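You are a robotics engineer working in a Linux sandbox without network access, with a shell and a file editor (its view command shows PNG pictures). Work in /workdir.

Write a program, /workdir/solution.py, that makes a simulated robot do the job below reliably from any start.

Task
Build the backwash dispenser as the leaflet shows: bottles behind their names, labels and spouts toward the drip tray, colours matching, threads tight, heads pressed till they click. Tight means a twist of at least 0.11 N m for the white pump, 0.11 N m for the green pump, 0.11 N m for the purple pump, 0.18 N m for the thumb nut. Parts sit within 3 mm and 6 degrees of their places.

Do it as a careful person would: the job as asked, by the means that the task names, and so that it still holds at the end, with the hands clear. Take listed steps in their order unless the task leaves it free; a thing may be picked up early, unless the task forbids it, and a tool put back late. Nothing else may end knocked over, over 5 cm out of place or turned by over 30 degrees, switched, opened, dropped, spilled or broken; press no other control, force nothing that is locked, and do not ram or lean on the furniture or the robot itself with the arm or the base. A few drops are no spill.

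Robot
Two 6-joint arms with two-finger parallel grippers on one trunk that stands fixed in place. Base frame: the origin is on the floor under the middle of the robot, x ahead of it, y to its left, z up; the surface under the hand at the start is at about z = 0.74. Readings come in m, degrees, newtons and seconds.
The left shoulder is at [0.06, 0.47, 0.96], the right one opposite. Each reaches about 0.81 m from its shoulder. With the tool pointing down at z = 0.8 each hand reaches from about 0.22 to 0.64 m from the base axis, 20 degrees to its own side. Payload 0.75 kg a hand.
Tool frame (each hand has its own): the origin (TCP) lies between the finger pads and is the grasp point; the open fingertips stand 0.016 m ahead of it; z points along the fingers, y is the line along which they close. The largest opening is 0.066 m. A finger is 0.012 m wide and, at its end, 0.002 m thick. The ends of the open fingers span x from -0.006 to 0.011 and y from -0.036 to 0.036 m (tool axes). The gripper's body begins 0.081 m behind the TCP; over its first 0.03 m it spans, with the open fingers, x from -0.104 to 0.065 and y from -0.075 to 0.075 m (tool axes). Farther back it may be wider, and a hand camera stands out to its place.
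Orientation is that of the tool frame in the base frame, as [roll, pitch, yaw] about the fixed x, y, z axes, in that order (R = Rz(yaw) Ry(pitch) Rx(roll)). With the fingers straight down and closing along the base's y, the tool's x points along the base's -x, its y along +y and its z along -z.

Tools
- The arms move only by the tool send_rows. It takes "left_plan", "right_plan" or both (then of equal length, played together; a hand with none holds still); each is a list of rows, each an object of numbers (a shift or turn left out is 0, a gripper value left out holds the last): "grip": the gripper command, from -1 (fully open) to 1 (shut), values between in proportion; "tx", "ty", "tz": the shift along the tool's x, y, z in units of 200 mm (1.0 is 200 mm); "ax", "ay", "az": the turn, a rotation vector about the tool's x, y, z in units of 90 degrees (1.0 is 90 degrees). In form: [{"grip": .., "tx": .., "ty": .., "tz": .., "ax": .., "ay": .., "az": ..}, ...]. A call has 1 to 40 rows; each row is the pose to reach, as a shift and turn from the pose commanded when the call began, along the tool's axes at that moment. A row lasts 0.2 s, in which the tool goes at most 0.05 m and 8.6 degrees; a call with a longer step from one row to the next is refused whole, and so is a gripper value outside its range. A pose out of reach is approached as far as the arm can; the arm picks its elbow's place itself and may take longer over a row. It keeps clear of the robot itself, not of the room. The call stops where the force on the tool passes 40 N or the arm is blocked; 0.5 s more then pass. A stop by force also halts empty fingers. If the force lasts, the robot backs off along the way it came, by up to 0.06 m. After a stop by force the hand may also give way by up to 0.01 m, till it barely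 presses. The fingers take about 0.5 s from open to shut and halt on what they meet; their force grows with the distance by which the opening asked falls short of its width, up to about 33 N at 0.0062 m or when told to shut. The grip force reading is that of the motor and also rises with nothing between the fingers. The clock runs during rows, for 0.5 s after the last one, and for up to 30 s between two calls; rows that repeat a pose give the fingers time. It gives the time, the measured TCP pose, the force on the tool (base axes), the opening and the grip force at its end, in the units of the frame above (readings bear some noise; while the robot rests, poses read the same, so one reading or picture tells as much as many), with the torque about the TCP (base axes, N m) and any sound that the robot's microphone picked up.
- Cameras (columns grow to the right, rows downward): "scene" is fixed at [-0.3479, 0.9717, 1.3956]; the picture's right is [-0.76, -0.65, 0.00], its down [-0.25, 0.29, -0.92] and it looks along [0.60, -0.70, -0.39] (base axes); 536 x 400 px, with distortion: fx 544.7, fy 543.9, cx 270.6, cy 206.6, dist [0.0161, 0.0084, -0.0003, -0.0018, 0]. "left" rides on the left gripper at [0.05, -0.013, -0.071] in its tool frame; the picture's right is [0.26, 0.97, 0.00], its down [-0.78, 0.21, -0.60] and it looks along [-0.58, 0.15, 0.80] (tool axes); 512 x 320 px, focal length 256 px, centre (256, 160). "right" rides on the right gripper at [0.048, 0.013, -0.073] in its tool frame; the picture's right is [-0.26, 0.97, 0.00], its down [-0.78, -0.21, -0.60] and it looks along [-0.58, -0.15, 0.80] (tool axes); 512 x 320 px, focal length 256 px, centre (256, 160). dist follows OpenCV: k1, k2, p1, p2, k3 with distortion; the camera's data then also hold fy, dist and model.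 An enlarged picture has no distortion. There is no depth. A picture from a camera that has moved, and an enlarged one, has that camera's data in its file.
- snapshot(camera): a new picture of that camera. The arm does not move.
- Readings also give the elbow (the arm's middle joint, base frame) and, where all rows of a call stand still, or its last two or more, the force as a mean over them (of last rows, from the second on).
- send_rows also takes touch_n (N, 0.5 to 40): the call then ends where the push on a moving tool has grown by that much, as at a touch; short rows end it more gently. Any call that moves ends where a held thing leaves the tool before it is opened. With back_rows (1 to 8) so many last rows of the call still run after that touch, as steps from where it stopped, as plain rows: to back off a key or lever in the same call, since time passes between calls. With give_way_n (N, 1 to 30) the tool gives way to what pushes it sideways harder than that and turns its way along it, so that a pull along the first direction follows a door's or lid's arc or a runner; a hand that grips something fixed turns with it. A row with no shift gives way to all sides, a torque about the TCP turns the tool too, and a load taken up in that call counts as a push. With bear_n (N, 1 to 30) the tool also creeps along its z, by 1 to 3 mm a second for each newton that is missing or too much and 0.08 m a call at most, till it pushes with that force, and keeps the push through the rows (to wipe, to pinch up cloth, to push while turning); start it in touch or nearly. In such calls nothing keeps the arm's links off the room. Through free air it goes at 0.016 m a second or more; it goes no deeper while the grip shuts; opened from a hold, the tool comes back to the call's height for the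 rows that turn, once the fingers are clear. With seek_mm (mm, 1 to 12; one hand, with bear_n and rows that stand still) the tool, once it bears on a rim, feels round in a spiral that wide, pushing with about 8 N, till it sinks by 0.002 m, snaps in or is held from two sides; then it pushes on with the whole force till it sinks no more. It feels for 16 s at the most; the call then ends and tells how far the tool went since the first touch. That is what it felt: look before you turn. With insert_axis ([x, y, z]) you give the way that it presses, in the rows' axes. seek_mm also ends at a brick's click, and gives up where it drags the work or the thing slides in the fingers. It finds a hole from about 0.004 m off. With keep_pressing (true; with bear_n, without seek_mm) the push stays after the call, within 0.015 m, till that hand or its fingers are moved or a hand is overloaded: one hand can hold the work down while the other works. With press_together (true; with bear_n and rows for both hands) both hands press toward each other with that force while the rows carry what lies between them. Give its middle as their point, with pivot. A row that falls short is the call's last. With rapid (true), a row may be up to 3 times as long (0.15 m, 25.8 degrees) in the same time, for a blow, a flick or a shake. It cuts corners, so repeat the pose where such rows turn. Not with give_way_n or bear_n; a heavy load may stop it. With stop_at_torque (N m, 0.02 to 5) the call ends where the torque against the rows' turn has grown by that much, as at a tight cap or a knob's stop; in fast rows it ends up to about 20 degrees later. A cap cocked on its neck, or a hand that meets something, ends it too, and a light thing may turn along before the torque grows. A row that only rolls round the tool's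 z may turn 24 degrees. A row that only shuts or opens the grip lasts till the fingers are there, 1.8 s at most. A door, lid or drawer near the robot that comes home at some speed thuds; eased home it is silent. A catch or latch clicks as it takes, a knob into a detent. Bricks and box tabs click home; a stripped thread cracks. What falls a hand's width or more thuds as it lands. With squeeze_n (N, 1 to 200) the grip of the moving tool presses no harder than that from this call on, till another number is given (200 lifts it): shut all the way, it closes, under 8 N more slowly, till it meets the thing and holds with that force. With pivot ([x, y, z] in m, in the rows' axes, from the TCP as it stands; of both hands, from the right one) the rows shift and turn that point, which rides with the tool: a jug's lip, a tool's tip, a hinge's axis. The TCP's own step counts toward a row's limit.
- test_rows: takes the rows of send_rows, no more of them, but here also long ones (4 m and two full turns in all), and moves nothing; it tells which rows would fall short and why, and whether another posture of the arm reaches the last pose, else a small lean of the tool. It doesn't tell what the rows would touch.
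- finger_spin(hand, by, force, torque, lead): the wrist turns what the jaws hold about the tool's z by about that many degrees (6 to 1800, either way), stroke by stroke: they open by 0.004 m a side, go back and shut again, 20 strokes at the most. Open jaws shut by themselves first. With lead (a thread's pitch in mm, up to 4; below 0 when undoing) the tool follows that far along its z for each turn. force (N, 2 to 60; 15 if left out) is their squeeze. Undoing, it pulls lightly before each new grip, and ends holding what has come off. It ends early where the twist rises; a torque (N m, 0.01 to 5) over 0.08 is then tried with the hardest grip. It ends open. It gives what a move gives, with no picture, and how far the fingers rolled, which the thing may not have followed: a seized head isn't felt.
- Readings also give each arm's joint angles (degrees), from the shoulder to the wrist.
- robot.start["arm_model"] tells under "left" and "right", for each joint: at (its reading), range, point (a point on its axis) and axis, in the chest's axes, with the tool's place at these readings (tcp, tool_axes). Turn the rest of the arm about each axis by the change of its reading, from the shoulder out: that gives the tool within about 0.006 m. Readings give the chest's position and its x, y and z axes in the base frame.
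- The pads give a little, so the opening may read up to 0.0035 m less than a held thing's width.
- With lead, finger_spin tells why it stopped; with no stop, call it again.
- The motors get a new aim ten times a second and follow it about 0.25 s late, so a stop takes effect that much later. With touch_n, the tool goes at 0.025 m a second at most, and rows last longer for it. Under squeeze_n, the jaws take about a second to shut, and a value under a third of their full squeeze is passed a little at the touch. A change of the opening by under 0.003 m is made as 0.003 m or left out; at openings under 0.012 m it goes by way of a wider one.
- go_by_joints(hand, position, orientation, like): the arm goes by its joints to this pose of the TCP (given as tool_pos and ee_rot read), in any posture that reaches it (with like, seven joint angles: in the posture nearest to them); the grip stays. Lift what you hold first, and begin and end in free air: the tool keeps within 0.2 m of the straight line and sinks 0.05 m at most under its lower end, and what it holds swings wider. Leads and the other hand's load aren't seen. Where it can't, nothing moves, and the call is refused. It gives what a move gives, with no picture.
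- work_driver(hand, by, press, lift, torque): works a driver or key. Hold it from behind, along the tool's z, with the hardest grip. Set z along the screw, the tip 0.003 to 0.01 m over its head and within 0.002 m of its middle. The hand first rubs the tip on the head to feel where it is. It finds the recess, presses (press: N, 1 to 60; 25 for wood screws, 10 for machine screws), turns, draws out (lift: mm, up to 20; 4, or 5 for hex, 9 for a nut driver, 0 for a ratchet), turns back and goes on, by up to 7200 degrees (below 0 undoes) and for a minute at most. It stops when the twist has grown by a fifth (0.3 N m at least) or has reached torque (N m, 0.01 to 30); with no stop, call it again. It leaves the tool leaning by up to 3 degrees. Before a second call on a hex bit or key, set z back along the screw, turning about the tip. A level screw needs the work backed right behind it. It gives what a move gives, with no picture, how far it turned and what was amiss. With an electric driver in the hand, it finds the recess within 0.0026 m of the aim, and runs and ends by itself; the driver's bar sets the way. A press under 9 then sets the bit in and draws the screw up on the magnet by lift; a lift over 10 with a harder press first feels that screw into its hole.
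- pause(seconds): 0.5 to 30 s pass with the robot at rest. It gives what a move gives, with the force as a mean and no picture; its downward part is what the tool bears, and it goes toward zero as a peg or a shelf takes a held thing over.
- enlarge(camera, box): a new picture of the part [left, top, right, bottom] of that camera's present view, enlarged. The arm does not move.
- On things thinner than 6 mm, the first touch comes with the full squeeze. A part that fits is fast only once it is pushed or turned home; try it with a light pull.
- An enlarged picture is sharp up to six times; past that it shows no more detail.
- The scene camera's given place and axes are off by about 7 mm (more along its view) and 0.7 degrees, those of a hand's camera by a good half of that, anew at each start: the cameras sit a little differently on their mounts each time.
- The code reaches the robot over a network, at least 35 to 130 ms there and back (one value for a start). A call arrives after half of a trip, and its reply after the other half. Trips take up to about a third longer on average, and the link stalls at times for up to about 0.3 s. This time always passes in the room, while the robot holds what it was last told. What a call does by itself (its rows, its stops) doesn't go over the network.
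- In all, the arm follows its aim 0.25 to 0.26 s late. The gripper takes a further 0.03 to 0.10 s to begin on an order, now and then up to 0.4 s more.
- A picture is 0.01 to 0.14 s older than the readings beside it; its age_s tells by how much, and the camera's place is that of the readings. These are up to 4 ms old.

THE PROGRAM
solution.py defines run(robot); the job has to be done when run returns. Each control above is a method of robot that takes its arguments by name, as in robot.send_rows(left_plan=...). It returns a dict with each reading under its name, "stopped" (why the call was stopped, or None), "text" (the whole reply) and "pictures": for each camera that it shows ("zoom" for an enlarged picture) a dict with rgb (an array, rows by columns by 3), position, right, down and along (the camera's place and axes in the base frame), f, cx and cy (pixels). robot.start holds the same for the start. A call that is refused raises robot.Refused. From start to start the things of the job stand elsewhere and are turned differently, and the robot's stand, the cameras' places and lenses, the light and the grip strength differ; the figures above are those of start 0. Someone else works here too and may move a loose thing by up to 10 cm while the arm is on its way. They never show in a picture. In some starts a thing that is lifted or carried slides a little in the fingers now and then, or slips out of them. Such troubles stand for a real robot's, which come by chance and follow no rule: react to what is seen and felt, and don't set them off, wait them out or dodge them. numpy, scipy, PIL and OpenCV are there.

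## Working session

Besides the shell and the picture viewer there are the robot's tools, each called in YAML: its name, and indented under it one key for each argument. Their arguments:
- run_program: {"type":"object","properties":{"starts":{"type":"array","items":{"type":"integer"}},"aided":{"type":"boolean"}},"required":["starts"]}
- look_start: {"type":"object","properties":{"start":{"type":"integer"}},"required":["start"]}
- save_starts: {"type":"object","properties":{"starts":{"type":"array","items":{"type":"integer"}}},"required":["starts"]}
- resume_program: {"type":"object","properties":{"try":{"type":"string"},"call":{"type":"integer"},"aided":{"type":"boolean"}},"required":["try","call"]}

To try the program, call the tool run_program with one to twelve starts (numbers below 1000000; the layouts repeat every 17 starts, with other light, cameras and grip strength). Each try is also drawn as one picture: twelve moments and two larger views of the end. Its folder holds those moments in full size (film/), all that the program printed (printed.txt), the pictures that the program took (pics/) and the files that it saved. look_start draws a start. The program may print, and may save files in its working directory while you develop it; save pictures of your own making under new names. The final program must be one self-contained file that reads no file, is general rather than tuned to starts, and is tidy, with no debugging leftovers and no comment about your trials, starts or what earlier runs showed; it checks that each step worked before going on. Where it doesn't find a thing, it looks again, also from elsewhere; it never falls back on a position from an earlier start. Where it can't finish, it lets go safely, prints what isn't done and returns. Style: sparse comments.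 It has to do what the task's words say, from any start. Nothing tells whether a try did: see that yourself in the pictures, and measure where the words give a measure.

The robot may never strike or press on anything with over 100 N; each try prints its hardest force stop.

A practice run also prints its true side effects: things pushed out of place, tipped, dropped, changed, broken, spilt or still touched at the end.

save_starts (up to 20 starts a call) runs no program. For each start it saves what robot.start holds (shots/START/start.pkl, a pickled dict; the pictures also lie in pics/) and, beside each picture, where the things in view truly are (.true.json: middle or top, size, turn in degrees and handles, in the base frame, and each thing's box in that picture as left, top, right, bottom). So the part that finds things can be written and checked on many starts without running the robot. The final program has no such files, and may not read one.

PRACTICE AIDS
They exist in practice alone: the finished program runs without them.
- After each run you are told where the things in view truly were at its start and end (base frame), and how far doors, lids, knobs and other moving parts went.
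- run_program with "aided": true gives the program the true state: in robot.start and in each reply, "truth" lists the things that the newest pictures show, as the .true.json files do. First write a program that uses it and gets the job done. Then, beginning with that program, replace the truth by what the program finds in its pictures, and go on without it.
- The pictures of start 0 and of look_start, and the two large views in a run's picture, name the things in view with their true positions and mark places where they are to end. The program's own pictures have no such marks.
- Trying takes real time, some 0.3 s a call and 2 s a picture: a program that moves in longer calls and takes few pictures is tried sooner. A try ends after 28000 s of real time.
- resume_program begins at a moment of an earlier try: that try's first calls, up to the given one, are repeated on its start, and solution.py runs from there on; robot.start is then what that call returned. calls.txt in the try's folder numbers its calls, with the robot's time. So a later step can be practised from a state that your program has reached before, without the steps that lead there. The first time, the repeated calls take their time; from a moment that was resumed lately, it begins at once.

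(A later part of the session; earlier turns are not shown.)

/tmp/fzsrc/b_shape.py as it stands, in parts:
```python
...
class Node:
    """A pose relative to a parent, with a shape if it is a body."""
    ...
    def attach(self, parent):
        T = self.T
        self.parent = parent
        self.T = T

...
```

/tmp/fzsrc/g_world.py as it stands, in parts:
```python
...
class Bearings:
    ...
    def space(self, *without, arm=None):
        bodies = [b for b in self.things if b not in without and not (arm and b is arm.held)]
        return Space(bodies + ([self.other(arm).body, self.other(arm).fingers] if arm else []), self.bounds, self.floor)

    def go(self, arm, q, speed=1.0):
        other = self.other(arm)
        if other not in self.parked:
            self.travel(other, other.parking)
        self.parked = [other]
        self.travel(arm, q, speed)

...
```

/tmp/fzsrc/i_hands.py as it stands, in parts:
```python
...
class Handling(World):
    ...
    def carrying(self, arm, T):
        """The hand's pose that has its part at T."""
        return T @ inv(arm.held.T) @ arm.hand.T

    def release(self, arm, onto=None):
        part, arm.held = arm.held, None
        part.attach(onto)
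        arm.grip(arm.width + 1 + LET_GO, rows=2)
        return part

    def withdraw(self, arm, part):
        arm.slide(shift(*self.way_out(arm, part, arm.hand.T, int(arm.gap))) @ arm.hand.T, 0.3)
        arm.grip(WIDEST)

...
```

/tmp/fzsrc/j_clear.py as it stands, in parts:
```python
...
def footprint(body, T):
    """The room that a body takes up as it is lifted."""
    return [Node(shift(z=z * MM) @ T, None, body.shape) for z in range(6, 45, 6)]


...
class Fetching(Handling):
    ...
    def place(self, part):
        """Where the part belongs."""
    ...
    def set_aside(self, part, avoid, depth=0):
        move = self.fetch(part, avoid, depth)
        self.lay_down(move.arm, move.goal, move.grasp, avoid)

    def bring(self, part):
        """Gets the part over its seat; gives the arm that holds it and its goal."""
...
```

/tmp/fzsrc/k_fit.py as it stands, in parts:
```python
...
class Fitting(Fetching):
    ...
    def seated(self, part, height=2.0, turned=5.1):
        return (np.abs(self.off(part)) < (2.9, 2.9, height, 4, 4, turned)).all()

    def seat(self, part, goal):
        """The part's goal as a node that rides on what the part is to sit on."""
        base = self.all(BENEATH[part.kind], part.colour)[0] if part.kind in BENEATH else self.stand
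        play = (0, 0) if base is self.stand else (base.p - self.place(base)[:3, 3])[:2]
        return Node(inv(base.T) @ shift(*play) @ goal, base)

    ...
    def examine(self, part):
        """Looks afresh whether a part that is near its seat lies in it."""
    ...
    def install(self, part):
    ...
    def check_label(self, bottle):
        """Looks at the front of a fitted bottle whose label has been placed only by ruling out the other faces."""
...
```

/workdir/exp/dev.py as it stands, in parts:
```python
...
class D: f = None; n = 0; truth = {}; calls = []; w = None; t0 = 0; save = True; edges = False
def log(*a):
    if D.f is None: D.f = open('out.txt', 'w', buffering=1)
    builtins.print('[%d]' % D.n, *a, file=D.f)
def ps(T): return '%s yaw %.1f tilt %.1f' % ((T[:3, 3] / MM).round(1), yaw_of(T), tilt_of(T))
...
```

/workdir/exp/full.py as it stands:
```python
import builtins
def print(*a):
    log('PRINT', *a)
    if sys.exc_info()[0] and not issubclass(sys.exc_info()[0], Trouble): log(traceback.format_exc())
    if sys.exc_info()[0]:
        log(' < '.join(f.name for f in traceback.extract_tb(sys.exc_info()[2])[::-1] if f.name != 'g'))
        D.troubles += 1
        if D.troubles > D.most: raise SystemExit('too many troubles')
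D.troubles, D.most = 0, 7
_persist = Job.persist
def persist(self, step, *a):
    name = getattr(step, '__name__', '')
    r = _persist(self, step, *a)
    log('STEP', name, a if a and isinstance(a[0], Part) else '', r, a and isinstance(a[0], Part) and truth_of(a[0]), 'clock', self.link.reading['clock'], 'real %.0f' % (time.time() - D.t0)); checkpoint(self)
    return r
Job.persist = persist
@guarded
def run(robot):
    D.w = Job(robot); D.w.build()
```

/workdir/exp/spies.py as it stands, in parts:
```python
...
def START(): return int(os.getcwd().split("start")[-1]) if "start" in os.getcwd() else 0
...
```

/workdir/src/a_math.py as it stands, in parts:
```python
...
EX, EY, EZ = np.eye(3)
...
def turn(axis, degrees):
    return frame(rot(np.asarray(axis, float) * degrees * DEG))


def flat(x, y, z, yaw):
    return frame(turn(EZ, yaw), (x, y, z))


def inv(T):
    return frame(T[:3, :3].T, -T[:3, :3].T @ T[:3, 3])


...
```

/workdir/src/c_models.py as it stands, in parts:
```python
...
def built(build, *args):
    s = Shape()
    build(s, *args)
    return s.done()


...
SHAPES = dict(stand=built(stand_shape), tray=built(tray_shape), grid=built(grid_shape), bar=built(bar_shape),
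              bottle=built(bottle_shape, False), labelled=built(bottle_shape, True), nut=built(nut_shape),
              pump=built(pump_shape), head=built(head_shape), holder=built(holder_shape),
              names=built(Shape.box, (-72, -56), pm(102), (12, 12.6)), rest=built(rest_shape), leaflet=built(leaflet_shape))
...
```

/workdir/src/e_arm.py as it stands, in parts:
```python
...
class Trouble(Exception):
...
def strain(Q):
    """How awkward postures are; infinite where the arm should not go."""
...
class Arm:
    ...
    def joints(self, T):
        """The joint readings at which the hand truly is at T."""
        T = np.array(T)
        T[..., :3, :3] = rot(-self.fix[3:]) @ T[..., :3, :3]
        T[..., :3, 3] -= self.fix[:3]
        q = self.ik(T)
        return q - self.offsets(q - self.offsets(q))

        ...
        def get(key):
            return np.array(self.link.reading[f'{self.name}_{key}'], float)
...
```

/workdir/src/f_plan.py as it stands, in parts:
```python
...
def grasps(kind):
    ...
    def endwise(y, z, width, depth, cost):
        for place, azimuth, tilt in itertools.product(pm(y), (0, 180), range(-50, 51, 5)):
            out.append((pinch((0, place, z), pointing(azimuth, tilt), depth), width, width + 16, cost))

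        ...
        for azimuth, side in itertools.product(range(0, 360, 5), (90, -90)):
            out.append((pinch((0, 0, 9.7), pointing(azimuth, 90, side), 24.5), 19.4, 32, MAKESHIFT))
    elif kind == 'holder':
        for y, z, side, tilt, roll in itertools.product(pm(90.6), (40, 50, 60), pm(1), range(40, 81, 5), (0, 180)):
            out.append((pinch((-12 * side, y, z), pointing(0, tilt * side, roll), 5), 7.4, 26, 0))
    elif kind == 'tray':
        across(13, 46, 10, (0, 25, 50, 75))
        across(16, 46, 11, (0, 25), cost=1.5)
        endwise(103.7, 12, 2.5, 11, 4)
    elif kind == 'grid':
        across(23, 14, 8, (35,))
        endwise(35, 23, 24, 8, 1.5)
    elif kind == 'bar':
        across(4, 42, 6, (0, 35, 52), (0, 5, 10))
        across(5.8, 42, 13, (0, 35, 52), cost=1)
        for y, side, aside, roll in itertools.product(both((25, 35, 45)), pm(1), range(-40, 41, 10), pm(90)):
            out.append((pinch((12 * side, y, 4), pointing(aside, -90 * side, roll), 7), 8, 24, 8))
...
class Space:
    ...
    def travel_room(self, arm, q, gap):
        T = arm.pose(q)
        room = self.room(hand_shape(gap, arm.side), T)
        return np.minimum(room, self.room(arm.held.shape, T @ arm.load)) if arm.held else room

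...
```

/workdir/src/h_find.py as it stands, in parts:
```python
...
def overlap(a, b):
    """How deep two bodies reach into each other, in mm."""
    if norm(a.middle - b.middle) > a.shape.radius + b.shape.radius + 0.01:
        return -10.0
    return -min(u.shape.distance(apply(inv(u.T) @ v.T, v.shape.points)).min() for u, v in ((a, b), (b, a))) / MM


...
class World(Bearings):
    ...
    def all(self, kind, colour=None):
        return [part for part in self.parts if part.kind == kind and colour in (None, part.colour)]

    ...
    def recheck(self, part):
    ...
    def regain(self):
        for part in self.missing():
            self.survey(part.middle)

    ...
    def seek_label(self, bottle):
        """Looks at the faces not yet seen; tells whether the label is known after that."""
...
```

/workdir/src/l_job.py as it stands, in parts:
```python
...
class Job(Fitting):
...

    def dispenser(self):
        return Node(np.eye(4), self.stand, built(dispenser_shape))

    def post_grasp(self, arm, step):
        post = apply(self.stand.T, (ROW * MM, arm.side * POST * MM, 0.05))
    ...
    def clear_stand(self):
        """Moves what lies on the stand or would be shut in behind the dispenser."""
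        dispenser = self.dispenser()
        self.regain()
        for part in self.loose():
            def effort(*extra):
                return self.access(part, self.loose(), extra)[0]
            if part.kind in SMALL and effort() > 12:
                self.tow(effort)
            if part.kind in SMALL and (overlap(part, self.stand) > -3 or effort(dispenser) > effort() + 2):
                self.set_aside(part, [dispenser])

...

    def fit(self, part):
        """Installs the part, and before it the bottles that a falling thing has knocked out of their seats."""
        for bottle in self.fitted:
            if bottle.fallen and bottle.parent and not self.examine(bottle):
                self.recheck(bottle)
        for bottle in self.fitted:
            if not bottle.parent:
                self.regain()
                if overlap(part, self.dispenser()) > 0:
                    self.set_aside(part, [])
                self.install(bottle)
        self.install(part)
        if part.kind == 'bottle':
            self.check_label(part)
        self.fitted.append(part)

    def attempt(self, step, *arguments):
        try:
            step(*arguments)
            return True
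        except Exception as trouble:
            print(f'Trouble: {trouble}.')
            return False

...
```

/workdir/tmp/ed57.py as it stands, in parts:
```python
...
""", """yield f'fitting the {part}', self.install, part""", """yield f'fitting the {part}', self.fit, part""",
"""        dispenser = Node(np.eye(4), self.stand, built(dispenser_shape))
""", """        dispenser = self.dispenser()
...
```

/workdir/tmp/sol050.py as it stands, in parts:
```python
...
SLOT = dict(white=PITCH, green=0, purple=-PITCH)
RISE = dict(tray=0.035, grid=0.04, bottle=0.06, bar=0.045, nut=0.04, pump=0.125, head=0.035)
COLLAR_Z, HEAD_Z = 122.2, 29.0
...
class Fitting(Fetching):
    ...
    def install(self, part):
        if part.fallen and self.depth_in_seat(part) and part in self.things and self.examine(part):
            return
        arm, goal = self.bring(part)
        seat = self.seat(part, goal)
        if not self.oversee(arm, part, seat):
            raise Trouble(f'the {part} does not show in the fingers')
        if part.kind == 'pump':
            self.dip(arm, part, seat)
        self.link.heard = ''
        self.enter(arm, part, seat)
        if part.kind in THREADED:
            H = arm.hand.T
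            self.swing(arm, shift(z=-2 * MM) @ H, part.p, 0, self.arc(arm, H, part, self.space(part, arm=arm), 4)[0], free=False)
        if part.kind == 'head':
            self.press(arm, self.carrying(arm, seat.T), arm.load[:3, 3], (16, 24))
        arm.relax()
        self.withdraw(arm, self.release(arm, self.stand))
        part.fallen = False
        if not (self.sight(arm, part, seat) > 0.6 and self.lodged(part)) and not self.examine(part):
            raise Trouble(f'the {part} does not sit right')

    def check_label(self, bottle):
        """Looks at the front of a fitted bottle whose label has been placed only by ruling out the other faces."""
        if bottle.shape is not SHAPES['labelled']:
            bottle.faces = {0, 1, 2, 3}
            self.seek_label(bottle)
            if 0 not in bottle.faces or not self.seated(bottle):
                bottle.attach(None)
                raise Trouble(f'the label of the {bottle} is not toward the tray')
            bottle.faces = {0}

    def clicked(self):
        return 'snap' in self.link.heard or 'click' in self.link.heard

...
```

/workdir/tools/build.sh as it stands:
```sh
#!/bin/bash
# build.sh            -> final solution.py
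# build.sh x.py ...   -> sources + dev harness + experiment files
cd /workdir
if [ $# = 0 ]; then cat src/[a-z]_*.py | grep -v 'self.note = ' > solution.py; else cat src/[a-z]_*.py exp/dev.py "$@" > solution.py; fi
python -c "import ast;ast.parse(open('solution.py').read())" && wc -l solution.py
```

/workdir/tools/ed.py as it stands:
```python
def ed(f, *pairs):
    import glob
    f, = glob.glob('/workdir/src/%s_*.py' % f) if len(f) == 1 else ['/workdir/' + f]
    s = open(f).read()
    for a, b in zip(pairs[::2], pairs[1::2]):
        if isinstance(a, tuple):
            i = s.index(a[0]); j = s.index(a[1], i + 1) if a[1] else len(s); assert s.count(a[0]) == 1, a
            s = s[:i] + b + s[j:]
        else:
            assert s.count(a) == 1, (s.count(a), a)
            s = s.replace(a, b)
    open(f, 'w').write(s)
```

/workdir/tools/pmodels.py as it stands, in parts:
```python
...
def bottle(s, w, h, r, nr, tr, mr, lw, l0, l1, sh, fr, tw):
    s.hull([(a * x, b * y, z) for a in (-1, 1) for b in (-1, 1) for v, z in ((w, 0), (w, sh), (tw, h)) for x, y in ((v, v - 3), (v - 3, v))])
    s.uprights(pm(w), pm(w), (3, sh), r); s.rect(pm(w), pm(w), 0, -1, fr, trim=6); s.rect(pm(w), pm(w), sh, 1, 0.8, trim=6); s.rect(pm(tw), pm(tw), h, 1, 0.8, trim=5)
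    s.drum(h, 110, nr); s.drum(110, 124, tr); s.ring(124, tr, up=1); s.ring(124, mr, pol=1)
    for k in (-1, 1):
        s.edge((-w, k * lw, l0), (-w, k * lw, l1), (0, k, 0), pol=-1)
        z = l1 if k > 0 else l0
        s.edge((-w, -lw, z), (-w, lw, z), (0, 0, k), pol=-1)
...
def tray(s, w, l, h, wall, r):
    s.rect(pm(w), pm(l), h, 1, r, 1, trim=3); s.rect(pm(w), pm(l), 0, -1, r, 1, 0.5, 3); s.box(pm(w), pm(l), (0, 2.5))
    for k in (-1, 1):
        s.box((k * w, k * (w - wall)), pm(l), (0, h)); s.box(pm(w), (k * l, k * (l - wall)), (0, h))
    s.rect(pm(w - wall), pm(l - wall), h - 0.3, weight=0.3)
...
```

```bash
cd /workdir && cat > tmp/ed65.py <<'E'
from ed import ed
ed('f', "endwise(103.7, 12, 2.5, 11, 4)", "endwise(103.7, 12, 2.5, 11, 6.5)")
ed('j', "RISE = dict(tray=0.035, grid=0.04,", "RISE = dict(tray=0.035, grid=0.05,")
ed('l', ("    def fit(self, part):", "    def attempt("), '''    def refit(self, part):
        """Puts back what a mishap with this part has moved out of its seat."""
        for done in self.fitted:
            if done.fallen and done.parent and not self.examine(done):
                self.recheck(done)
        for done in self.fitted:
            if not done.parent:
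                self.regain()
                room = footprint(done, done.T) + footprint(done, self.place(done))
                if max(overlap(part, b) for b in room) > -8:
                    self.set_aside(part, room)
                self.install(done)

    def fit(self, part):
        self.refit(part)
        try:
            self.install(part)
        except Trouble:
            self.all('tray')[0].fallen |= part.kind == 'grid'
            raise
        self.fitted.append(part)

''', """    def dispenser(self):
        return Node(np.eye(4), self.stand, built(dispenser_shape))

""", "", "dispenser = self.dispenser()", "dispenser = Node(np.eye(4), self.stand, built(dispenser_shape))")
ed('k', """            raise Trouble(f'the {part} does not sit right')
""", """            raise Trouble(f'the {part} does not sit right')
        if part.kind == 'bottle' and part.shape is not SHAPES['labelled']:
            self.check_label(part)
""", ("        if bottle.shape is not SHAPES['labelled']:\n            bottle.faces = {0, 1, 2, 3}", "    def clicked"), """        bottle.faces = {0, 1, 2, 3}
        self.seek_label(bottle)
        if 0 not in bottle.faces or not self.seated(bottle):
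            bottle.attach(None)
            raise Trouble(f'the label of the {bottle} is not toward the tray')
        bottle.faces = {0}

""")
E
PYTHONPATH=tools python tmp/ed65.py; cat exp/r176.py; cat exp/drops.py exp/early.py; sed -n 60,100p exp/dev.py
```

```text
@guarded
def run(robot):
    file, D.n, at = {176: ('044_start176/state00374', 389, (0.52, -0.03, 0.89)), 186: ('045_start186/state00345', 360, (0.55, 0.02, 0.89))}[START()]
    n = D.n; w = restore(Job, robot, '/workdir/runs/%s.pkl' % file); D.n = n
    w.link.reading.update({k: v for k, v in robot.start.items() if k != 'pictures'})
    for a in w.arms: a.update(); a.rest_here()
    w.parked = [w.arms[1]]; w.fitted = [p for p in w.parts if p.parent]
    b, = w.all('bar'); b.T = shift(*at); b.fallen = True; w.lose(b)
    for p in w.all('bottle'): p.fallen = True
    w.persist(w.fit, b)
# practice only: lets chosen parts go in mid-carry, to test the recovery
D.most = 24; D.dropping = None; D.rng = np.random.default_rng(START())
D.drops = list(D.rng.choice(['tray', 'grid', 'bottle', 'bottle', 'bar', 'nut', 'pump', 'head', 'head'], 5, replace=False))
_travel = Bearings.travel
def travel(w, arm, q, *a):
    if arm.held and arm.held.kind in D.drops and norm(arm.pose(q)[:3, 3] - arm.hand.p) > 0.1 and norm((arm.load_at(q) - w.place(arm.held)[:3, 3])[:2]) < 0.03:
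        D.drops.remove(arm.held.kind); D.dropping = arm
    try: return _travel(w, arm, q, *a)
    finally: D.dropping = None
Bearings.travel = travel
_send = Arm.send
def send(arm, poses, gap=None, **o):
    if D.dropping is not arm: return _send(arm, poses, gap, **o)
    D.dropping = None; k = max(1, int(len(poses) * D.rng.uniform(0.15, 0.85)))
    _send(arm, poses[:k]); log('PRINT DROP', arm.held, ps(arm.held.T)); _send(arm, poses[k:k + 3], min(arm.gap + 12, WIDEST)); _send(arm, [arm.command], 0)
    raise Trouble(f'the {arm.held} slipped out')
Arm.send = send
D.most = 12; D.drops = ['tray', 'grid', 'bottle', 'bottle', 'bottle']
def send(arm, poses, gap=None, **o):
    if D.dropping is not arm: return _send(arm, poses, gap, **o)
    D.dropping = None; k = max(1, int(len(poses) * D.rng.uniform(0.1, 1)))
    _send(arm, poses[:k]); log('PRINT DROP', arm.held, ps(arm.held.T), ps(D.w.place(arm.held))); _send(arm, poses[k:k + 3] or poses[-1:], min(arm.gap + 12, WIDEST)); _send(arm, [arm.command], 0)
    raise Trouble(f'the {arm.held} slipped out')
Arm.send = send
_agenda = Job.agenda
def agenda(w):
    for step in _agenda(w):
        if 'drawing' in step[0]: return
        yield step
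Job.agenda = agenda
D.done = []
_t2 = Bearings.travel
def travel(w, arm, q, *a):
    if arm.held in D.done: return _travel(w, arm, q, *a)
    n, part = len(D.drops), arm.held
    try: return _t2(w, arm, q, *a)
    finally:
        if len(D.drops) < n: D.done.append(part); D.most = D.troubles + 5
Bearings.travel = travel
        except BaseException: log(traceback.format_exc()); builtins.print(traceback.format_exc().splitlines()[-1])
        log('end: real %.0f s, cpu %.0f s, clock %s' % (time.time() - D.t0, time.process_time(), D.calls and D.calls[-1].get('clock')))
        pickle.dump(dict(calls=D.calls, truth=D.truth), open('log.pkl', 'wb'))
    return run
def checkpoint(w):
    """state to go on from with resume_program (call number in the file name)"""
    nodes = w.things + [p for p in w.parts if p not in w.things]
    def ref(n): return None if n is None else nodes.index(n) if n in nodes else 'left' if n is w.arms[0].pinch else 'right'
    S = dict(nodes=[(b.kind, b.shape is SHAPES['labelled'], ref(b.parent), {k: v for k, v in vars(b).items() if k not in ('shape', 'parent')}) for b in nodes],
             things=len(w.things), parts=[nodes.index(p) for p in w.parts], world={k: getattr(w, k) for k in ('bench', 'bounds', 'floor')}, truth=D.truth, n=D.n,
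             pinch=[a.pinch.rel for a in w.arms], extra={k: getattr(w, k) for k in ('holder_trail',) if hasattr(w, k)}, parked=[a.name for a in w.parked], reading={k: v for k, v in w.link.reading.items() if k not in ('pictures', 'truth')},
             arms=[(ref(a.held), a.camera.rel, {k: v for k, v in vars(a).items() if k not in ('link', 'held') and not isinstance(v, Node)}) for a in w.arms])
    pickle.dump(S, open('state%05d.pkl' % D.n, 'wb')); log('checkpoint', D.n)
def restore(cls, robot, file=None):
    fresh = file is None
    if fresh: file = '/workdir/states/%s.pkl' % os.getcwd().split('start')[-1]
    S = pickle.load(open(file, 'rb'))
    class R:
        start = dict(S['reading'], pictures=pickle.load(open('/workdir/shots/0/start.pkl', 'rb'))['pictures'])
        def __getattr__(self, k): return getattr(robot, k)
    w = D.w = cls(robot if fresh else R()); nodes = [Part(k[0], np.eye(4)) for k in S['nodes']]
    def deref(r): return None if r is None else nodes[r] if isinstance(r, int) else w.arms[r == 'right'].pinch
    for b, (kind, lab, parent, v) in zip(nodes, S['nodes']):
        vars(b).update(v); b.parent = deref(parent)
        if lab: b.shape = SHAPES['labelled']
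    w.things, w.parts = nodes[:S['things']], [nodes[i] for i in S['parts']]; w.stand, w.leaflet = nodes[:2]; w.names.parent = w.stand
    vars(w).update(S['world']); w.parked = [a for a in w.arms if a.name in S['parked']]; D.truth, D.n = S['truth'], S['n']
    vars(w).update(S.get('extra', {}))
    for a, T in zip(w.arms, S.get('pinch', [])): a.pinch.rel = T
    for a, (held, mount, v) in zip(w.arms, S['arms']):
        if fresh: v = {k: v[k] for k in ('errors', 'casts', 'view', 'bias')}; w.parked = []; D.n = 0
        vars(a).update(v); a.camera.rel = mount; a.held = deref(held); a.update()
    for a in w.arms if fresh else (): w.travel(a, a.parking); a.reset(a.q); w.parked = list(w.arms)
    return w
```

```bash
cd /workdir && cat > tmp/ed66.py <<'E'
from ed import ed
ed('l', ("    def refit(self, part):", "    def attempt("), '''    def make_room(self, part, done):
        room = footprint(done, done.T) + footprint(done, self.place(done))
        if part in self.things and max(overlap(part, b) for b in room) > -8:
            self.set_aside(part, room)

    def refit(self, part):
        """Puts back what a mishap with this part has moved out of its seat."""
        for done in self.fitted:
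            if done.fallen and done.parent and not self.examine(done):
                self.make_room(part, done)
                self.recheck(done)
        for done in self.fitted:
            if not done.parent:
                self.regain()
                self.make_room(part, done)
                self.install(done)

    def fit(self, part):
        self.refit(part)
        try:
            self.install(part)
        except Trouble:
            if part.kind == 'grid' and not any(arm.held and arm.empty for arm in self.arms):
                self.all('tray')[0].fallen = True       # it may have caught on the grid
            raise
        self.fitted.append(part)

''')
E
PYTHONPATH=tools python tmp/ed66.py; cat > exp/trayout.py <<'E'
# practice only: faults round the tray and grid; mode = start % 4
D.most = 9; MODE = START() % 4
_agenda = Job.agenda
def agenda(w):
    for step in _agenda(w):
        if 'bottle' in step[0]: return
        if 'tray' in step[0] and MODE in (0, 3): step = step[0], w.misplace, step[2]
        yield step
Job.agenda = agenda
def misplace(w, tray):
    arm, goal = w.bring(tray); rng = np.random.default_rng(START())
    for _ in range(200):
        T = w.place(tray) @ flat(rng.uniform(-.07, -.01), rng.uniform(-.03, .03), 0.03, 0) @ inv(w.place(tray)) @ goal @ turn(EZ, rng.uniform(-70, 70))
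        q = arm.joints(w.carrying(arm, T))
        if strain(q) < 4 and w.space(arm=arm).travel_room(arm, q, 60).min() > 10: break
    w.go(arm, q); log('PRINT MISPLACE', ps(tray.T), ps(goal)); w.withdraw(arm, w.release(arm, w.stand)); tray.T = goal; w.fitted.append(tray)
Job.misplace = misplace
_lodged = Job.lodged; D.lies = dict(grid=2 * (MODE in (1, 2)), tray=0)
def lodged(w, part):
    if D.lies.get(part.kind):
        D.lies[part.kind] -= 1
        if part.kind == 'grid' and MODE == 2: D.lies['tray'] = 1
        return False
    return _lodged(w, part)
Job.lodged = lodged
E
tools/build.sh exp/spies.py exp/full.py exp/trayout.py
```

```text
3059 solution.py
```

run_program:
  starts: [220,221,222,223,224,227,228,235,236,237]
  aided: true

```text
start 220: the program ran to its end; ended at 1184 s after 755 calls; force stops 1, the hardest at 40 N; side effects: none; picture: runs/051_start220/film.png
truly, at the start (base frame, m): shampoo refill bottle middle [0.347, 0.208, 0.802], turned -76.0 degrees; conditioner refill bottle middle [0.438, 0.409, 0.802], turned 89.0 degrees; toner refill bottle middle [0.446, 0.221, 0.802], turned 128.0 degrees; locking bar middle [0.582, 0.355, 0.758], turned -91.0 degrees; drip tray middle [0.341, -0.14, 0.749], turned -101.0 degrees; drip grid middle [0.362, 0.411, 0.755], turned -94.0 degrees; white pump middle [0.354, -0.334, 0.752], turned -7.0 degrees; white pump head middle [0.51, -0.348, 0.749], turned -125.0 degrees; green pump middle [0.688, -0.222, 0.752], turned -71.0 degrees; green pump head middle [0.561, -0.465, 0.749], turned -68.0 degrees; purple pump middle [0.468, -0.465, 0.753], turned -3.0 degrees; purple pump head middle [0.475, -0.265, 0.749], turned -65.0 degrees; thumb nut middle [0.396,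 0.03, 0.748], turned -4.0 degrees; thumb nut middle [0.375, -0.494, 0.748], turned -66.0 degrees; dispenser stand middle [0.523, 0.013, 0.804], turned -90.0 degrees; pump holder middle [0.601, -0.302, 0.796], turned -92.0 degrees
truly, at the end (base frame, m): shampoo refill bottle middle [0.347, 0.208, 0.802], turned -76.0 degrees; conditioner refill bottle middle [0.438, 0.409, 0.802], turned 89.0 degrees; toner refill bottle middle [0.446, 0.221, 0.802], turned 128.0 degrees; locking bar middle [0.582, 0.355, 0.758], turned -91.0 degrees; drip tray middle [0.419, -0.01, 0.763], turned -87.0 degrees; drip grid middle [0.396, -0.12, 0.755], turned -86.0 degrees; white pump middle [0.354, -0.334, 0.752], turned -7.0 degrees; white pump head middle [0.51, -0.348, 0.749], turned -125.0 degrees; green pump middle [0.688, -0.222, 0.752], turned -71.0 degrees; green pump head middle [0.561, -0.465, 0.749], turned -68.0 degrees; purple pump middle [0.468, -0.465, 0.753], turned -3.0 degrees; purple pump head middle [0.475, -0.265, 0.749], turned -65.0 degrees; thumb nut middle [0.396, 0.03, 0.748], turned -4.0 degrees; thumb nut middle [0.375, -0.494, 0.748], turned -66.0 degrees

start 221: the program ran to its end; ended at 496 s after 359 calls; force stops 0; side effects: none; picture: runs/051_start221/film.png
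truly, at the start (base frame, m): shampoo refill bottle middle [0.527, 0.346, 0.802], turned -87.0 degrees; conditioner refill bottle middle [0.449, 0.448, 0.802], turned 71.0 degrees; toner refill bottle middle [0.583, 0.26, 0.802], turned -82.0 degrees; locking bar middle [0.669, 0.354, 0.758], turned -84.0 degrees; drip tray middle [0.426, -0.145, 0.749], turned -87.0 degrees; drip grid middle [0.395, 0.218, 0.755], turned -103.0 degrees; white pump middle [0.452, -0.434, 0.755], turned 64.0 degrees; white pump head middle [0.572, -0.353, 0.749], turned -44.0 degrees; green pump middle [0.472, -0.069, 0.759], turned 120.0 degrees; green pump head middle [0.665, -0.503, 0.749], turned -13.0 degrees; purple pump middle [0.394, -0.481, 0.755], turned 49.0 degrees; purple pump head middle [0.556, -0.277, 0.749], turned -96.0 degrees; thumb nut middle [0.386, -0.377, 0.748], turned -159.0 degrees; thumb nut middle [0.442, -0.318, 0.748], turned -112.0 degrees; dispenser stand middle [0.593, -0.007, 0.804], turned -87.0 degrees; pump holder middle [0.664, -0.303, 0.796], turned -87.0 degrees
truly, at the end (base frame, m): shampoo refill bottle middle [0.527, 0.346, 0.802], turned -87.0 degrees; conditioner refill bottle middle [0.449, 0.448, 0.802], turned 71.0 degrees; toner refill bottle middle [0.583, 0.26, 0.802], turned -82.0 degrees; locking bar middle [0.669, 0.354, 0.758], turned -84.0 degrees; drip tray middle [0.568, -0.007, 0.761], turned -87.0 degrees; drip grid middle [0.568, -0.007, 0.771], turned -87.0 degrees; white pump middle [0.452, -0.434, 0.755], turned 64.0 degrees; white pump head middle [0.572, -0.353, 0.749], turned -44.0 degrees; green pump middle [0.398, 0.016, 0.752], turned -174.0 degrees; green pump head middle [0.665, -0.503, 0.749], turned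 -13.0 degrees; purple pump middle [0.394, -0.481, 0.755], turned 49.0 degrees; purple pump head middle [0.556, -0.277, 0.749], turned -96.0 degrees; thumb nut middle [0.386, -0.377, 0.748], turned -159.0 degrees; thumb nut middle [0.442, -0.318, 0.748], turned -112.0 degrees

start 222: the program ran to its end; ended at 451 s after 327 calls; force stops 0; side effects: none; picture: runs/051_start222/film.png
truly, at the start (base frame, m): shampoo refill bottle middle [0.517, 0.447, 0.802], turned -103.0 degrees; conditioner refill bottle middle [0.425, 0.418, 0.802], turned -135.0 degrees; toner refill bottle middle [0.468, 0.328, 0.802], turned -51.0 degrees; locking bar middle [0.606, 0.432, 0.758], turned -86.0 degrees; drip tray middle [0.444, -0.038, 0.749], turned -86.0 degrees; drip grid middle [0.394, 0.212, 0.755], turned -84.0 degrees; white pump middle [0.421, -0.258, 0.752], turned -41.0 degrees; white pump head middle [0.587, -0.234, 0.749], turned -75.0 degrees; green pump middle [0.442, 0.061, 0.761], turned -6.0 degrees; green pump head middle [0.568, -0.397, 0.749], turned 81.0 degrees; purple pump middle [0.741, -0.227, 0.759], turned -81.0 degrees; purple pump head middle [0.596, -0.179, 0.749], turned -99.0 degrees; thumb nut middle [0.469, -0.178, 0.748], turned 158.0 degrees; thumb nut middle [0.47, -0.368, 0.748], turned -144.0 degrees; dispenser stand middle [0.588, 0.102, 0.804], turned -88.0 degrees
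truly, at the end (base frame, m): shampoo refill bottle middle [0.517, 0.447, 0.802], turned -103.0 degrees; conditioner refill bottle middle [0.425, 0.418, 0.802], turned -135.0 degrees; toner refill bottle middle [0.468, 0.328, 0.802], turned -51.0 degrees; locking bar middle [0.606, 0.432, 0.758], turned -86.0 degrees; drip tray middle [0.564, 0.101, 0.761], turned -88.0 degrees; drip grid middle [0.563, 0.101, 0.771], turned -88.0 degrees; white pump middle [0.421, -0.258, 0.752], turned -41.0 degrees; white pump head middle [0.587, -0.234, 0.749], turned -75.0 degrees; green pump middle [0.44, 0.568, 0.755], turned -31.0 degrees; green pump head middle [0.568, -0.397, 0.749], turned 81.0 degrees; purple pump middle [0.741, -0.227, 0.759], turned -81.0 degrees; purple pump head middle [0.596, -0.179, 0.749], turned -99.0 degrees; thumb nut middle [0.469, -0.178, 0.748], turned 158.0 degrees; thumb nut middle [0.47, -0.368, 0.748], turned -144.0 degrees

start 223: the program ran to its end; ended at 561 s after 410 calls; force stops 0; side effects: none; picture: runs/051_start223/film.png
truly, at the start (base frame, m): shampoo refill bottle middle [0.517, 0.334, 0.802], turned -85.0 degrees; conditioner refill bottle middle [0.525, 0.501, 0.802], turned -10.0 degrees; toner refill bottle middle [0.532, 0.232, 0.802], turned -130.0 degrees; locking bar middle [0.648, 0.342, 0.758], turned -93.0 degrees; drip tray middle [0.433, -0.097, 0.749], turned 82.0 degrees; drip grid middle [0.371, 0.336, 0.755], turned 88.0 degrees; white pump middle [0.41, -0.349, 0.752], turned 175.0 degrees; white pump head middle [0.497, -0.28, 0.749], turned -78.0 degrees; green pump middle [0.383, -0.25, 0.752], turned 148.0 degrees; green pump head middle [0.495, -0.416, 0.749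], turned 27.0 degrees; purple pump middle [0.645, -0.273, 0.756], turned -93.0 degrees; purple pump head middle [0.533, -0.194, 0.749], turned 54.0 degrees; thumb nut middle [0.358, -0.361, 0.748], turned 86.0 degrees; thumb nut middle [0.345, -0.423, 0.748], turned 5.0 degrees; dispenser stand middle [0.574, 0.021, 0.804], turned -93.0 degrees; pump holder middle [0.613, -0.282, 0.796], turned -93.0 degrees
truly, at the end (base frame, m): shampoo refill bottle middle [0.517, 0.334, 0.802], turned -85.0 degrees; conditioner refill bottle middle [0.525, 0.501, 0.802], turned -10.0 degrees; toner refill bottle middle [0.532, 0.232, 0.802], turned -130.0 degrees; locking bar middle [0.648, 0.342, 0.758], turned -93.0 degrees; drip tray middle [0.549, 0.023, 0.761], turned 87.0 degrees; drip grid middle [0.548, 0.024, 0.771], turned 87.0 degrees; white pump middle [0.41, -0.349, 0.752], turned 175.0 degrees; white pump head middle [0.497, -0.28, 0.749], turned -78.0 degrees; green pump middle [0.383, -0.25, 0.752], turned 148.0 degrees; green pump head middle [0.495, -0.416, 0.749], turned 27.0 degrees; purple pump middle [0.645, -0.273, 0.756], turned -93.0 degrees; purple pump head middle [0.533, -0.194, 0.749], turned 54.0 degrees; thumb nut middle [0.358, -0.361, 0.748], turned 86.0 degrees; thumb nut middle [0.345, -0.423, 0.748], turned 5.0 degrees

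start 224: the program ran to its end; ended at 1177 s after 776 calls; force stops 0; side effects: none; picture: runs/051_start224/film.png
truly, at the start (base frame, m): shampoo refill bottle middle [0.472, 0.312, 0.802], turned -81.0 degrees; conditioner refill bottle middle [0.392, 0.343, 0.802], turned 121.0 degrees; toner refill bottle middle [0.409, 0.141, 0.802], turned -81.0 degrees; locking bar middle [0.576, 0.283, 0.758], turned -97.0 degrees; drip tray middle [0.391, -0.148, 0.749], turned -92.0 degrees; drip grid middle [0.285, -0.088, 0.755], turned 85.0 degrees; white pump middle [0.601, -0.5, 0.752], turned 1.0 degrees; white pump head middle [0.342, -0.295, 0.749], turned -98.0 degrees; green pump middle [0.339, -0.456, 0.752], turned -64.0 degrees; green pump head middle [0.465, -0.398, 0.749], turned -89.0 degrees; purple pump middle [0.276, -0.436, 0.755], turned 69.0 degrees; purple pump head middle [0.459, -0.288, 0.749], turned 60.0 degrees; thumb nut middle [0.269, -0.384, 0.748], turned -100.0 degrees; thumb nut middle [0.528, -0.492, 0.748], turned 112.0 degrees; pump holder middle [0.57, -0.333, 0.796], turned -93.0 degrees; dispenser stand middle [0.529, -0.031, 0.804], turned -93.0 degrees
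truly, at the end (base frame, m): shampoo refill bottle middle [0.472, 0.312, 0.802], turned -81.0 degrees; conditioner refill bottle middle [0.392, 0.343, 0.802], turned 121.0 degrees; toner refill bottle middle [0.409, 0.141, 0.802], turned -81.0 degrees; locking bar middle [0.576, 0.283, 0.758], turned -97.0 degrees; drip tray middle [0.429, -0.041, 0.755], turned -93.0 degrees; drip grid middle [0.378, -0.065, 0.755], turned 88.0 degrees; white pump middle [0.601, -0.5, 0.752], turned 1.0 degrees; white pump head middle [0.342, -0.295, 0.749], turned -98.0 degrees; green pump middle [0.339, -0.456, 0.752], turned -64.0 degrees; green pump head middle [0.465, -0.398, 0.749], turned -89.0 degrees; purple pump middle [0.276, -0.436, 0.755], turned 69.0 degrees; purple pump head middle [0.459, -0.288, 0.749], turned 60.0 degrees; thumb nut middle [0.269, -0.384, 0.748], turned -100.0 degrees; thumb nut middle [0.528, -0.492, 0.748], turned 112.0 degrees; pump holder middle [0.57, -0.333, 0.796], turned -93.0 degrees

start 227: the program ran to its end; ended at 381 s after 285 calls; force stops 0; side effects: none; picture: runs/051_start227/film.png
truly, at the start (base frame, m): shampoo refill bottle middle [0.397, 0.31, 0.802], turned -16.0 degrees; conditioner refill bottle middle [0.382, 0.476, 0.802], turned -67.0 degrees; toner refill bottle middle [0.386, 0.165, 0.802], turned -58.0 degrees; locking bar middle [0.523, 0.305, 0.758], turned -93.0 degrees; drip tray middle [0.302, -0.173, 0.749], turned -93.0 degrees; drip grid middle [0.277, 0.076, 0.755], turned 101.0 degrees; white pump middle [0.704, -0.206, 0.752], turned 103.0 degrees; white pump head middle [0.412, -0.359, 0.749], turned -86.0 degrees; green pump middle [0.533, -0.29, 0.759], turned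 87.0 degrees; green pump head middle [0.409, -0.41, 0.749], turned -90.0 degrees; purple pump middle [0.331, -0.396, 0.755], turned 116.0 degrees; purple pump head middle [0.386, -0.288, 0.749], turned -25.0 degrees; thumb nut middle [0.284, -0.423, 0.748], turned 30.0 degrees; thumb nut middle [0.368, -0.081, 0.748], turned 38.0 degrees; pump holder middle [0.497, -0.334, 0.796], turned -89.0 degrees; dispenser stand middle [0.484, -0.035, 0.804], turned -89.0 degrees
truly, at the end (base frame, m): shampoo refill bottle middle [0.397, 0.31, 0.802], turned -16.0 degrees; conditioner refill bottle middle [0.382, 0.476, 0.802], turned -67.0 degrees; toner refill bottle middle [0.386, 0.165, 0.802], turned -58.0 degrees; locking bar middle [0.523, 0.305, 0.758], turned -93.0 degrees; drip tray middle [0.412, -0.016, 0.767], turned -108.0 degrees; drip grid middle [0.458, -0.039, 0.779], turned 93.0 degrees; white pump middle [0.704, -0.206, 0.752], turned 103.0 degrees; white pump head middle [0.412, -0.359, 0.749], turned -86.0 degrees; green pump middle [0.533, -0.29, 0.759], turned 87.0 degrees; green pump head middle [0.409, -0.41, 0.749], turned -90.0 degrees; purple pump middle [0.331, -0.396, 0.755], turned 116.0 degrees; purple pump head middle [0.386, -0.288, 0.749], turned -25.0 degrees; thumb nut middle [0.284, -0.423, 0.748], turned 30.0 degrees; thumb nut middle [0.367, -0.081, 0.748], turned 39.0 degrees; pump holder middle [0.497, -0.334, 0.796], turned -89.0 degrees; bar rest middle [0.523, 0.305, 0.747], turned -93.0 degrees

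start 228: the program ran to its end; ended at 2028 s after 1243 calls; force stops 0; side effects: none; picture: runs/051_start228/film.png
truly, at the start (base frame, m): shampoo refill bottle middle [0.472, 0.359, 0.802], turned -94.0 degrees; conditioner refill bottle middle [0.458, 0.473, 0.802], turned 22.0 degrees; toner refill bottle middle [0.5, 0.222, 0.802], turned 165.0 degrees; locking bar middle [0.594, 0.351, 0.758], turned -91.0 degrees; drip tray middle [0.351, -0.156, 0.749], turned -72.0 degrees; drip grid middle [0.358, 0.304, 0.755], turned -101.0 degrees; white pump middle [0.292, -0.336, 0.755], turned 98.0 degrees; white pump head middle [0.372, -0.308, 0.749], turned -72.0 degrees; green pump middle [0.294, -0.016, 0.751], turned -40.0 degrees; green pump head middle [0.406, -0.491, 0.749], turned 61.0 degrees; purple pump middle [0.695, -0.298, 0.752], turned -53.0 degrees; purple pump head middle [0.473, -0.268, 0.749], turned -26.0 degrees; thumb nut middle [0.375, -0.017, 0.748], turned 152.0 degrees; thumb nut middle [0.446, -0.412, 0.748], turned -159.0 degrees; dispenser stand middle [0.532, 0.004, 0.804], turned -91.0 degrees; pump holder middle [0.598, -0.318, 0.796], turned -90.0 degrees
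truly, at the end (base frame, m): shampoo refill bottle middle [0.472, 0.359, 0.802], turned -94.0 degrees; conditioner refill bottle middle [0.458, 0.473, 0.802], turned 22.0 degrees; toner refill bottle middle [0.5, 0.222, 0.802], turned 165.0 degrees; locking bar middle [0.594, 0.351, 0.758], turned -91.0 degrees; drip tray middle [0.508, 0.005, 0.761], turned -91.0 degrees; drip grid middle [0.387, 0.131, 0.755], turned 89.0 degrees; white pump middle [0.292, -0.336, 0.755], turned 98.0 degrees; white pump head middle [0.372, -0.308, 0.749], turned -72.0 degrees; green pump middle [0.294, -0.016, 0.751], turned -40.0 degrees; green pump head middle [0.406, -0.491, 0.749], turned 61.0 degrees; purple pump middle [0.695, -0.298, 0.752], turned -53.0 degrees; purple pump head middle [0.473, -0.268, 0.749], turned -26.0 degrees; thumb nut middle [0.375, -0.017, 0.748], turned 152.0 degrees; thumb nut middle [0.446, -0.412, 0.748], turned -159.0 degrees

start 235: the program ran to its end; ended at 570 s after 450 calls; force stops 0; side effects: none; picture: runs/051_start235/film.png
truly, at the start (base frame, m): shampoo refill bottle middle [0.449, 0.366, 0.802], turned -69.0 degrees; conditioner refill bottle middle [0.437, 0.468, 0.802], turned -97.0 degrees; toner refill bottle middle [0.479, 0.244, 0.802], turned -99.0 degrees; locking bar middle [0.584, 0.379, 0.758], turned -74.0 degrees; drip tray middle [0.419, -0.142, 0.749], turned -102.0 degrees; drip grid middle [0.34, 0.192, 0.755], turned 118.0 degrees; white pump middle [0.477, -0.366, 0.755], turned 39.0 degrees; white pump head middle [0.543, -0.268, 0.749], turned 44.0 degrees; green pump middle [0.53, -0.455, 0.755], turned -132.0 degrees; green pump head middle [0.577, -0.374, 0.749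], turned -94.0 degrees; purple pump middle [0.62, -0.455, 0.755], turned -164.0 degrees; purple pump head middle [0.533, -0.173, 0.749], turned 117.0 degrees; thumb nut middle [0.392, -0.392, 0.748], turned 132.0 degrees; thumb nut middle [0.731, -0.294, 0.748], turned 17.0 degrees; dispenser stand middle [0.565, 0.016, 0.804], turned -84.0 degrees; pump holder middle [0.652, -0.276, 0.796], turned -84.0 degrees
truly, at the end (base frame, m): shampoo refill bottle middle [0.449, 0.366, 0.802], turned -69.0 degrees; conditioner refill bottle middle [0.437, 0.468, 0.802], turned -97.0 degrees; toner refill bottle middle [0.479, 0.244, 0.802], turned -99.0 degrees; locking bar middle [0.584, 0.379, 0.758], turned -74.0 degrees; drip tray middle [0.54, 0.014, 0.761], turned -84.0 degrees; drip grid middle [0.539, 0.014, 0.771], turned -84.0 degrees; white pump middle [0.477, -0.366, 0.755], turned 39.0 degrees; white pump head middle [0.543, -0.268, 0.749], turned 44.0 degrees; green pump middle [0.53, -0.455, 0.755], turned -132.0 degrees; green pump head middle [0.577, -0.374, 0.749], turned -94.0 degrees; purple pump middle [0.62, -0.455, 0.755], turned -164.0 degrees; purple pump head middle [0.533, -0.173, 0.749], turned 117.0 degrees; thumb nut middle [0.392, -0.392, 0.748], turned 132.0 degrees; thumb nut middle [0.731, -0.294, 0.748], turned 17.0 degrees

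start 236: the program ran to its end; ended at 1260 s after 843 calls; force stops 0; side effects: none; picture: runs/051_start236/film.png
truly, at the start (base frame, m): shampoo refill bottle middle [0.579, 0.346, 0.802], turned -178.0 degrees; conditioner refill bottle middle [0.429, 0.375, 0.802], turned -92.0 degrees; toner refill bottle middle [0.556, 0.233, 0.802], turned -98.0 degrees; locking bar middle [0.664, 0.34, 0.758], turned -95.0 degrees; drip tray middle [0.354, -0.126, 0.749], turned 65.0 degrees; drip grid middle [0.354, 0.179, 0.755], turned -116.0 degrees; white pump middle [0.248, -0.345, 0.755], turned 91.0 degrees; white pump head middle [0.433, -0.292, 0.749], turned -64.0 degrees; green pump middle [0.67, -0.33, 0.755], turned -8.0 degrees; green pump head middle [0.422, -0.379, 0.749], turned -82.0 degrees; purple pump middle [0.379, -0.171, 0.767], turned -146.0 degrees; purple pump head middle [0.467, -0.201, 0.749], turned 103.0 degrees; thumb nut middle [0.513, -0.461, 0.748], turned -4.0 degrees; thumb nut middle [0.651, -0.29, 0.748], turned -179.0 degrees; pump holder middle [0.556, -0.315, 0.796], turned -86.0 degrees; dispenser stand middle [0.525, 0.007, 0.804], turned -95.0 degrees
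truly, at the end (base frame, m): shampoo refill bottle middle [0.579, 0.346, 0.802], turned -178.0 degrees; conditioner refill bottle middle [0.429, 0.375, 0.802], turned -92.0 degrees; toner refill bottle middle [0.556, 0.233, 0.802], turned -98.0 degrees; locking bar middle [0.664, 0.34, 0.758], turned -95.0 degrees; drip tray middle [0.421, 0.006, 0.749], turned 84.0 degrees; drip grid middle [0.379, 0.059, 0.755], turned -95.0 degrees; white pump middle [0.248, -0.345, 0.755], turned 91.0 degrees; white pump head middle [0.433, -0.292, 0.749], turned -64.0 degrees; green pump middle [0.67, -0.33, 0.755], turned -8.0 degrees; green pump head middle [0.422, -0.379, 0.749], turned -82.0 degrees; purple pump middle [0.349, -0.46, 0.755], turned -76.0 degrees; purple pump head middle [0.467, -0.201, 0.749], turned 103.0 degrees; thumb nut middle [0.513, -0.461, 0.748], turned -4.0 degrees; thumb nut middle [0.651, -0.29, 0.748], turned -179.0 degrees; pump holder middle [0.556, -0.315, 0.796], turned -86.0 degrees

start 237: the program ran to its end; ended at 515 s after 435 calls; force stops 0; side effects: none; picture: runs/051_start237/film.png
truly, at the start (base frame, m): shampoo refill bottle middle [0.347, 0.208, 0.802], turned -76.0 degrees; conditioner refill bottle middle [0.438, 0.409, 0.802], turned 89.0 degrees; toner refill bottle middle [0.446, 0.221, 0.802], turned 128.0 degrees; locking bar middle [0.582, 0.355, 0.758], turned -91.0 degrees; drip tray middle [0.341, -0.14, 0.749], turned -101.0 degrees; drip grid middle [0.362, 0.411, 0.755], turned -94.0 degrees; white pump middle [0.354, -0.334, 0.752], turned -7.0 degrees; white pump head middle [0.51, -0.348, 0.749], turned -125.0 degrees; green pump middle [0.688, -0.222, 0.752], turned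 -71.0 degrees; green pump head middle [0.561, -0.465, 0.749], turned -68.0 degrees; purple pump middle [0.468, -0.465, 0.753], turned -4.0 degrees; purple pump head middle [0.475, -0.265, 0.749], turned -65.0 degrees; thumb nut middle [0.396, 0.03, 0.748], turned -4.0 degrees; thumb nut middle [0.375, -0.494, 0.748], turned -66.0 degrees; dispenser stand middle [0.523, 0.013, 0.804], turned -90.0 degrees; pump holder middle [0.601, -0.302, 0.796], turned -92.0 degrees
truly, at the end (base frame, m): shampoo refill bottle middle [0.347, 0.208, 0.802], turned -76.0 degrees; conditioner refill bottle middle [0.438, 0.409, 0.802], turned 89.0 degrees; toner refill bottle middle [0.446, 0.221, 0.802], turned 128.0 degrees; locking bar middle [0.582, 0.355, 0.758], turned -91.0 degrees; drip tray middle [0.498, 0.013, 0.761], turned -90.0 degrees; drip grid middle [0.498, 0.012, 0.771], turned -89.0 degrees; white pump middle [0.354, -0.334, 0.752], turned -7.0 degrees; white pump head middle [0.51, -0.348, 0.749], turned -125.0 degrees; green pump middle [0.688, -0.222, 0.752], turned -71.0 degrees; green pump head middle [0.561, -0.465, 0.749], turned -68.0 degrees; purple pump middle [0.468, -0.465, 0.753], turned -4.0 degrees; purple pump head middle [0.475, -0.265, 0.749], turned -65.0 degrees; thumb nut middle [0.396, 0.03, 0.748], turned -4.0 degrees; thumb nut middle [0.375, -0.494, 0.748], turned -66.0 degrees
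```

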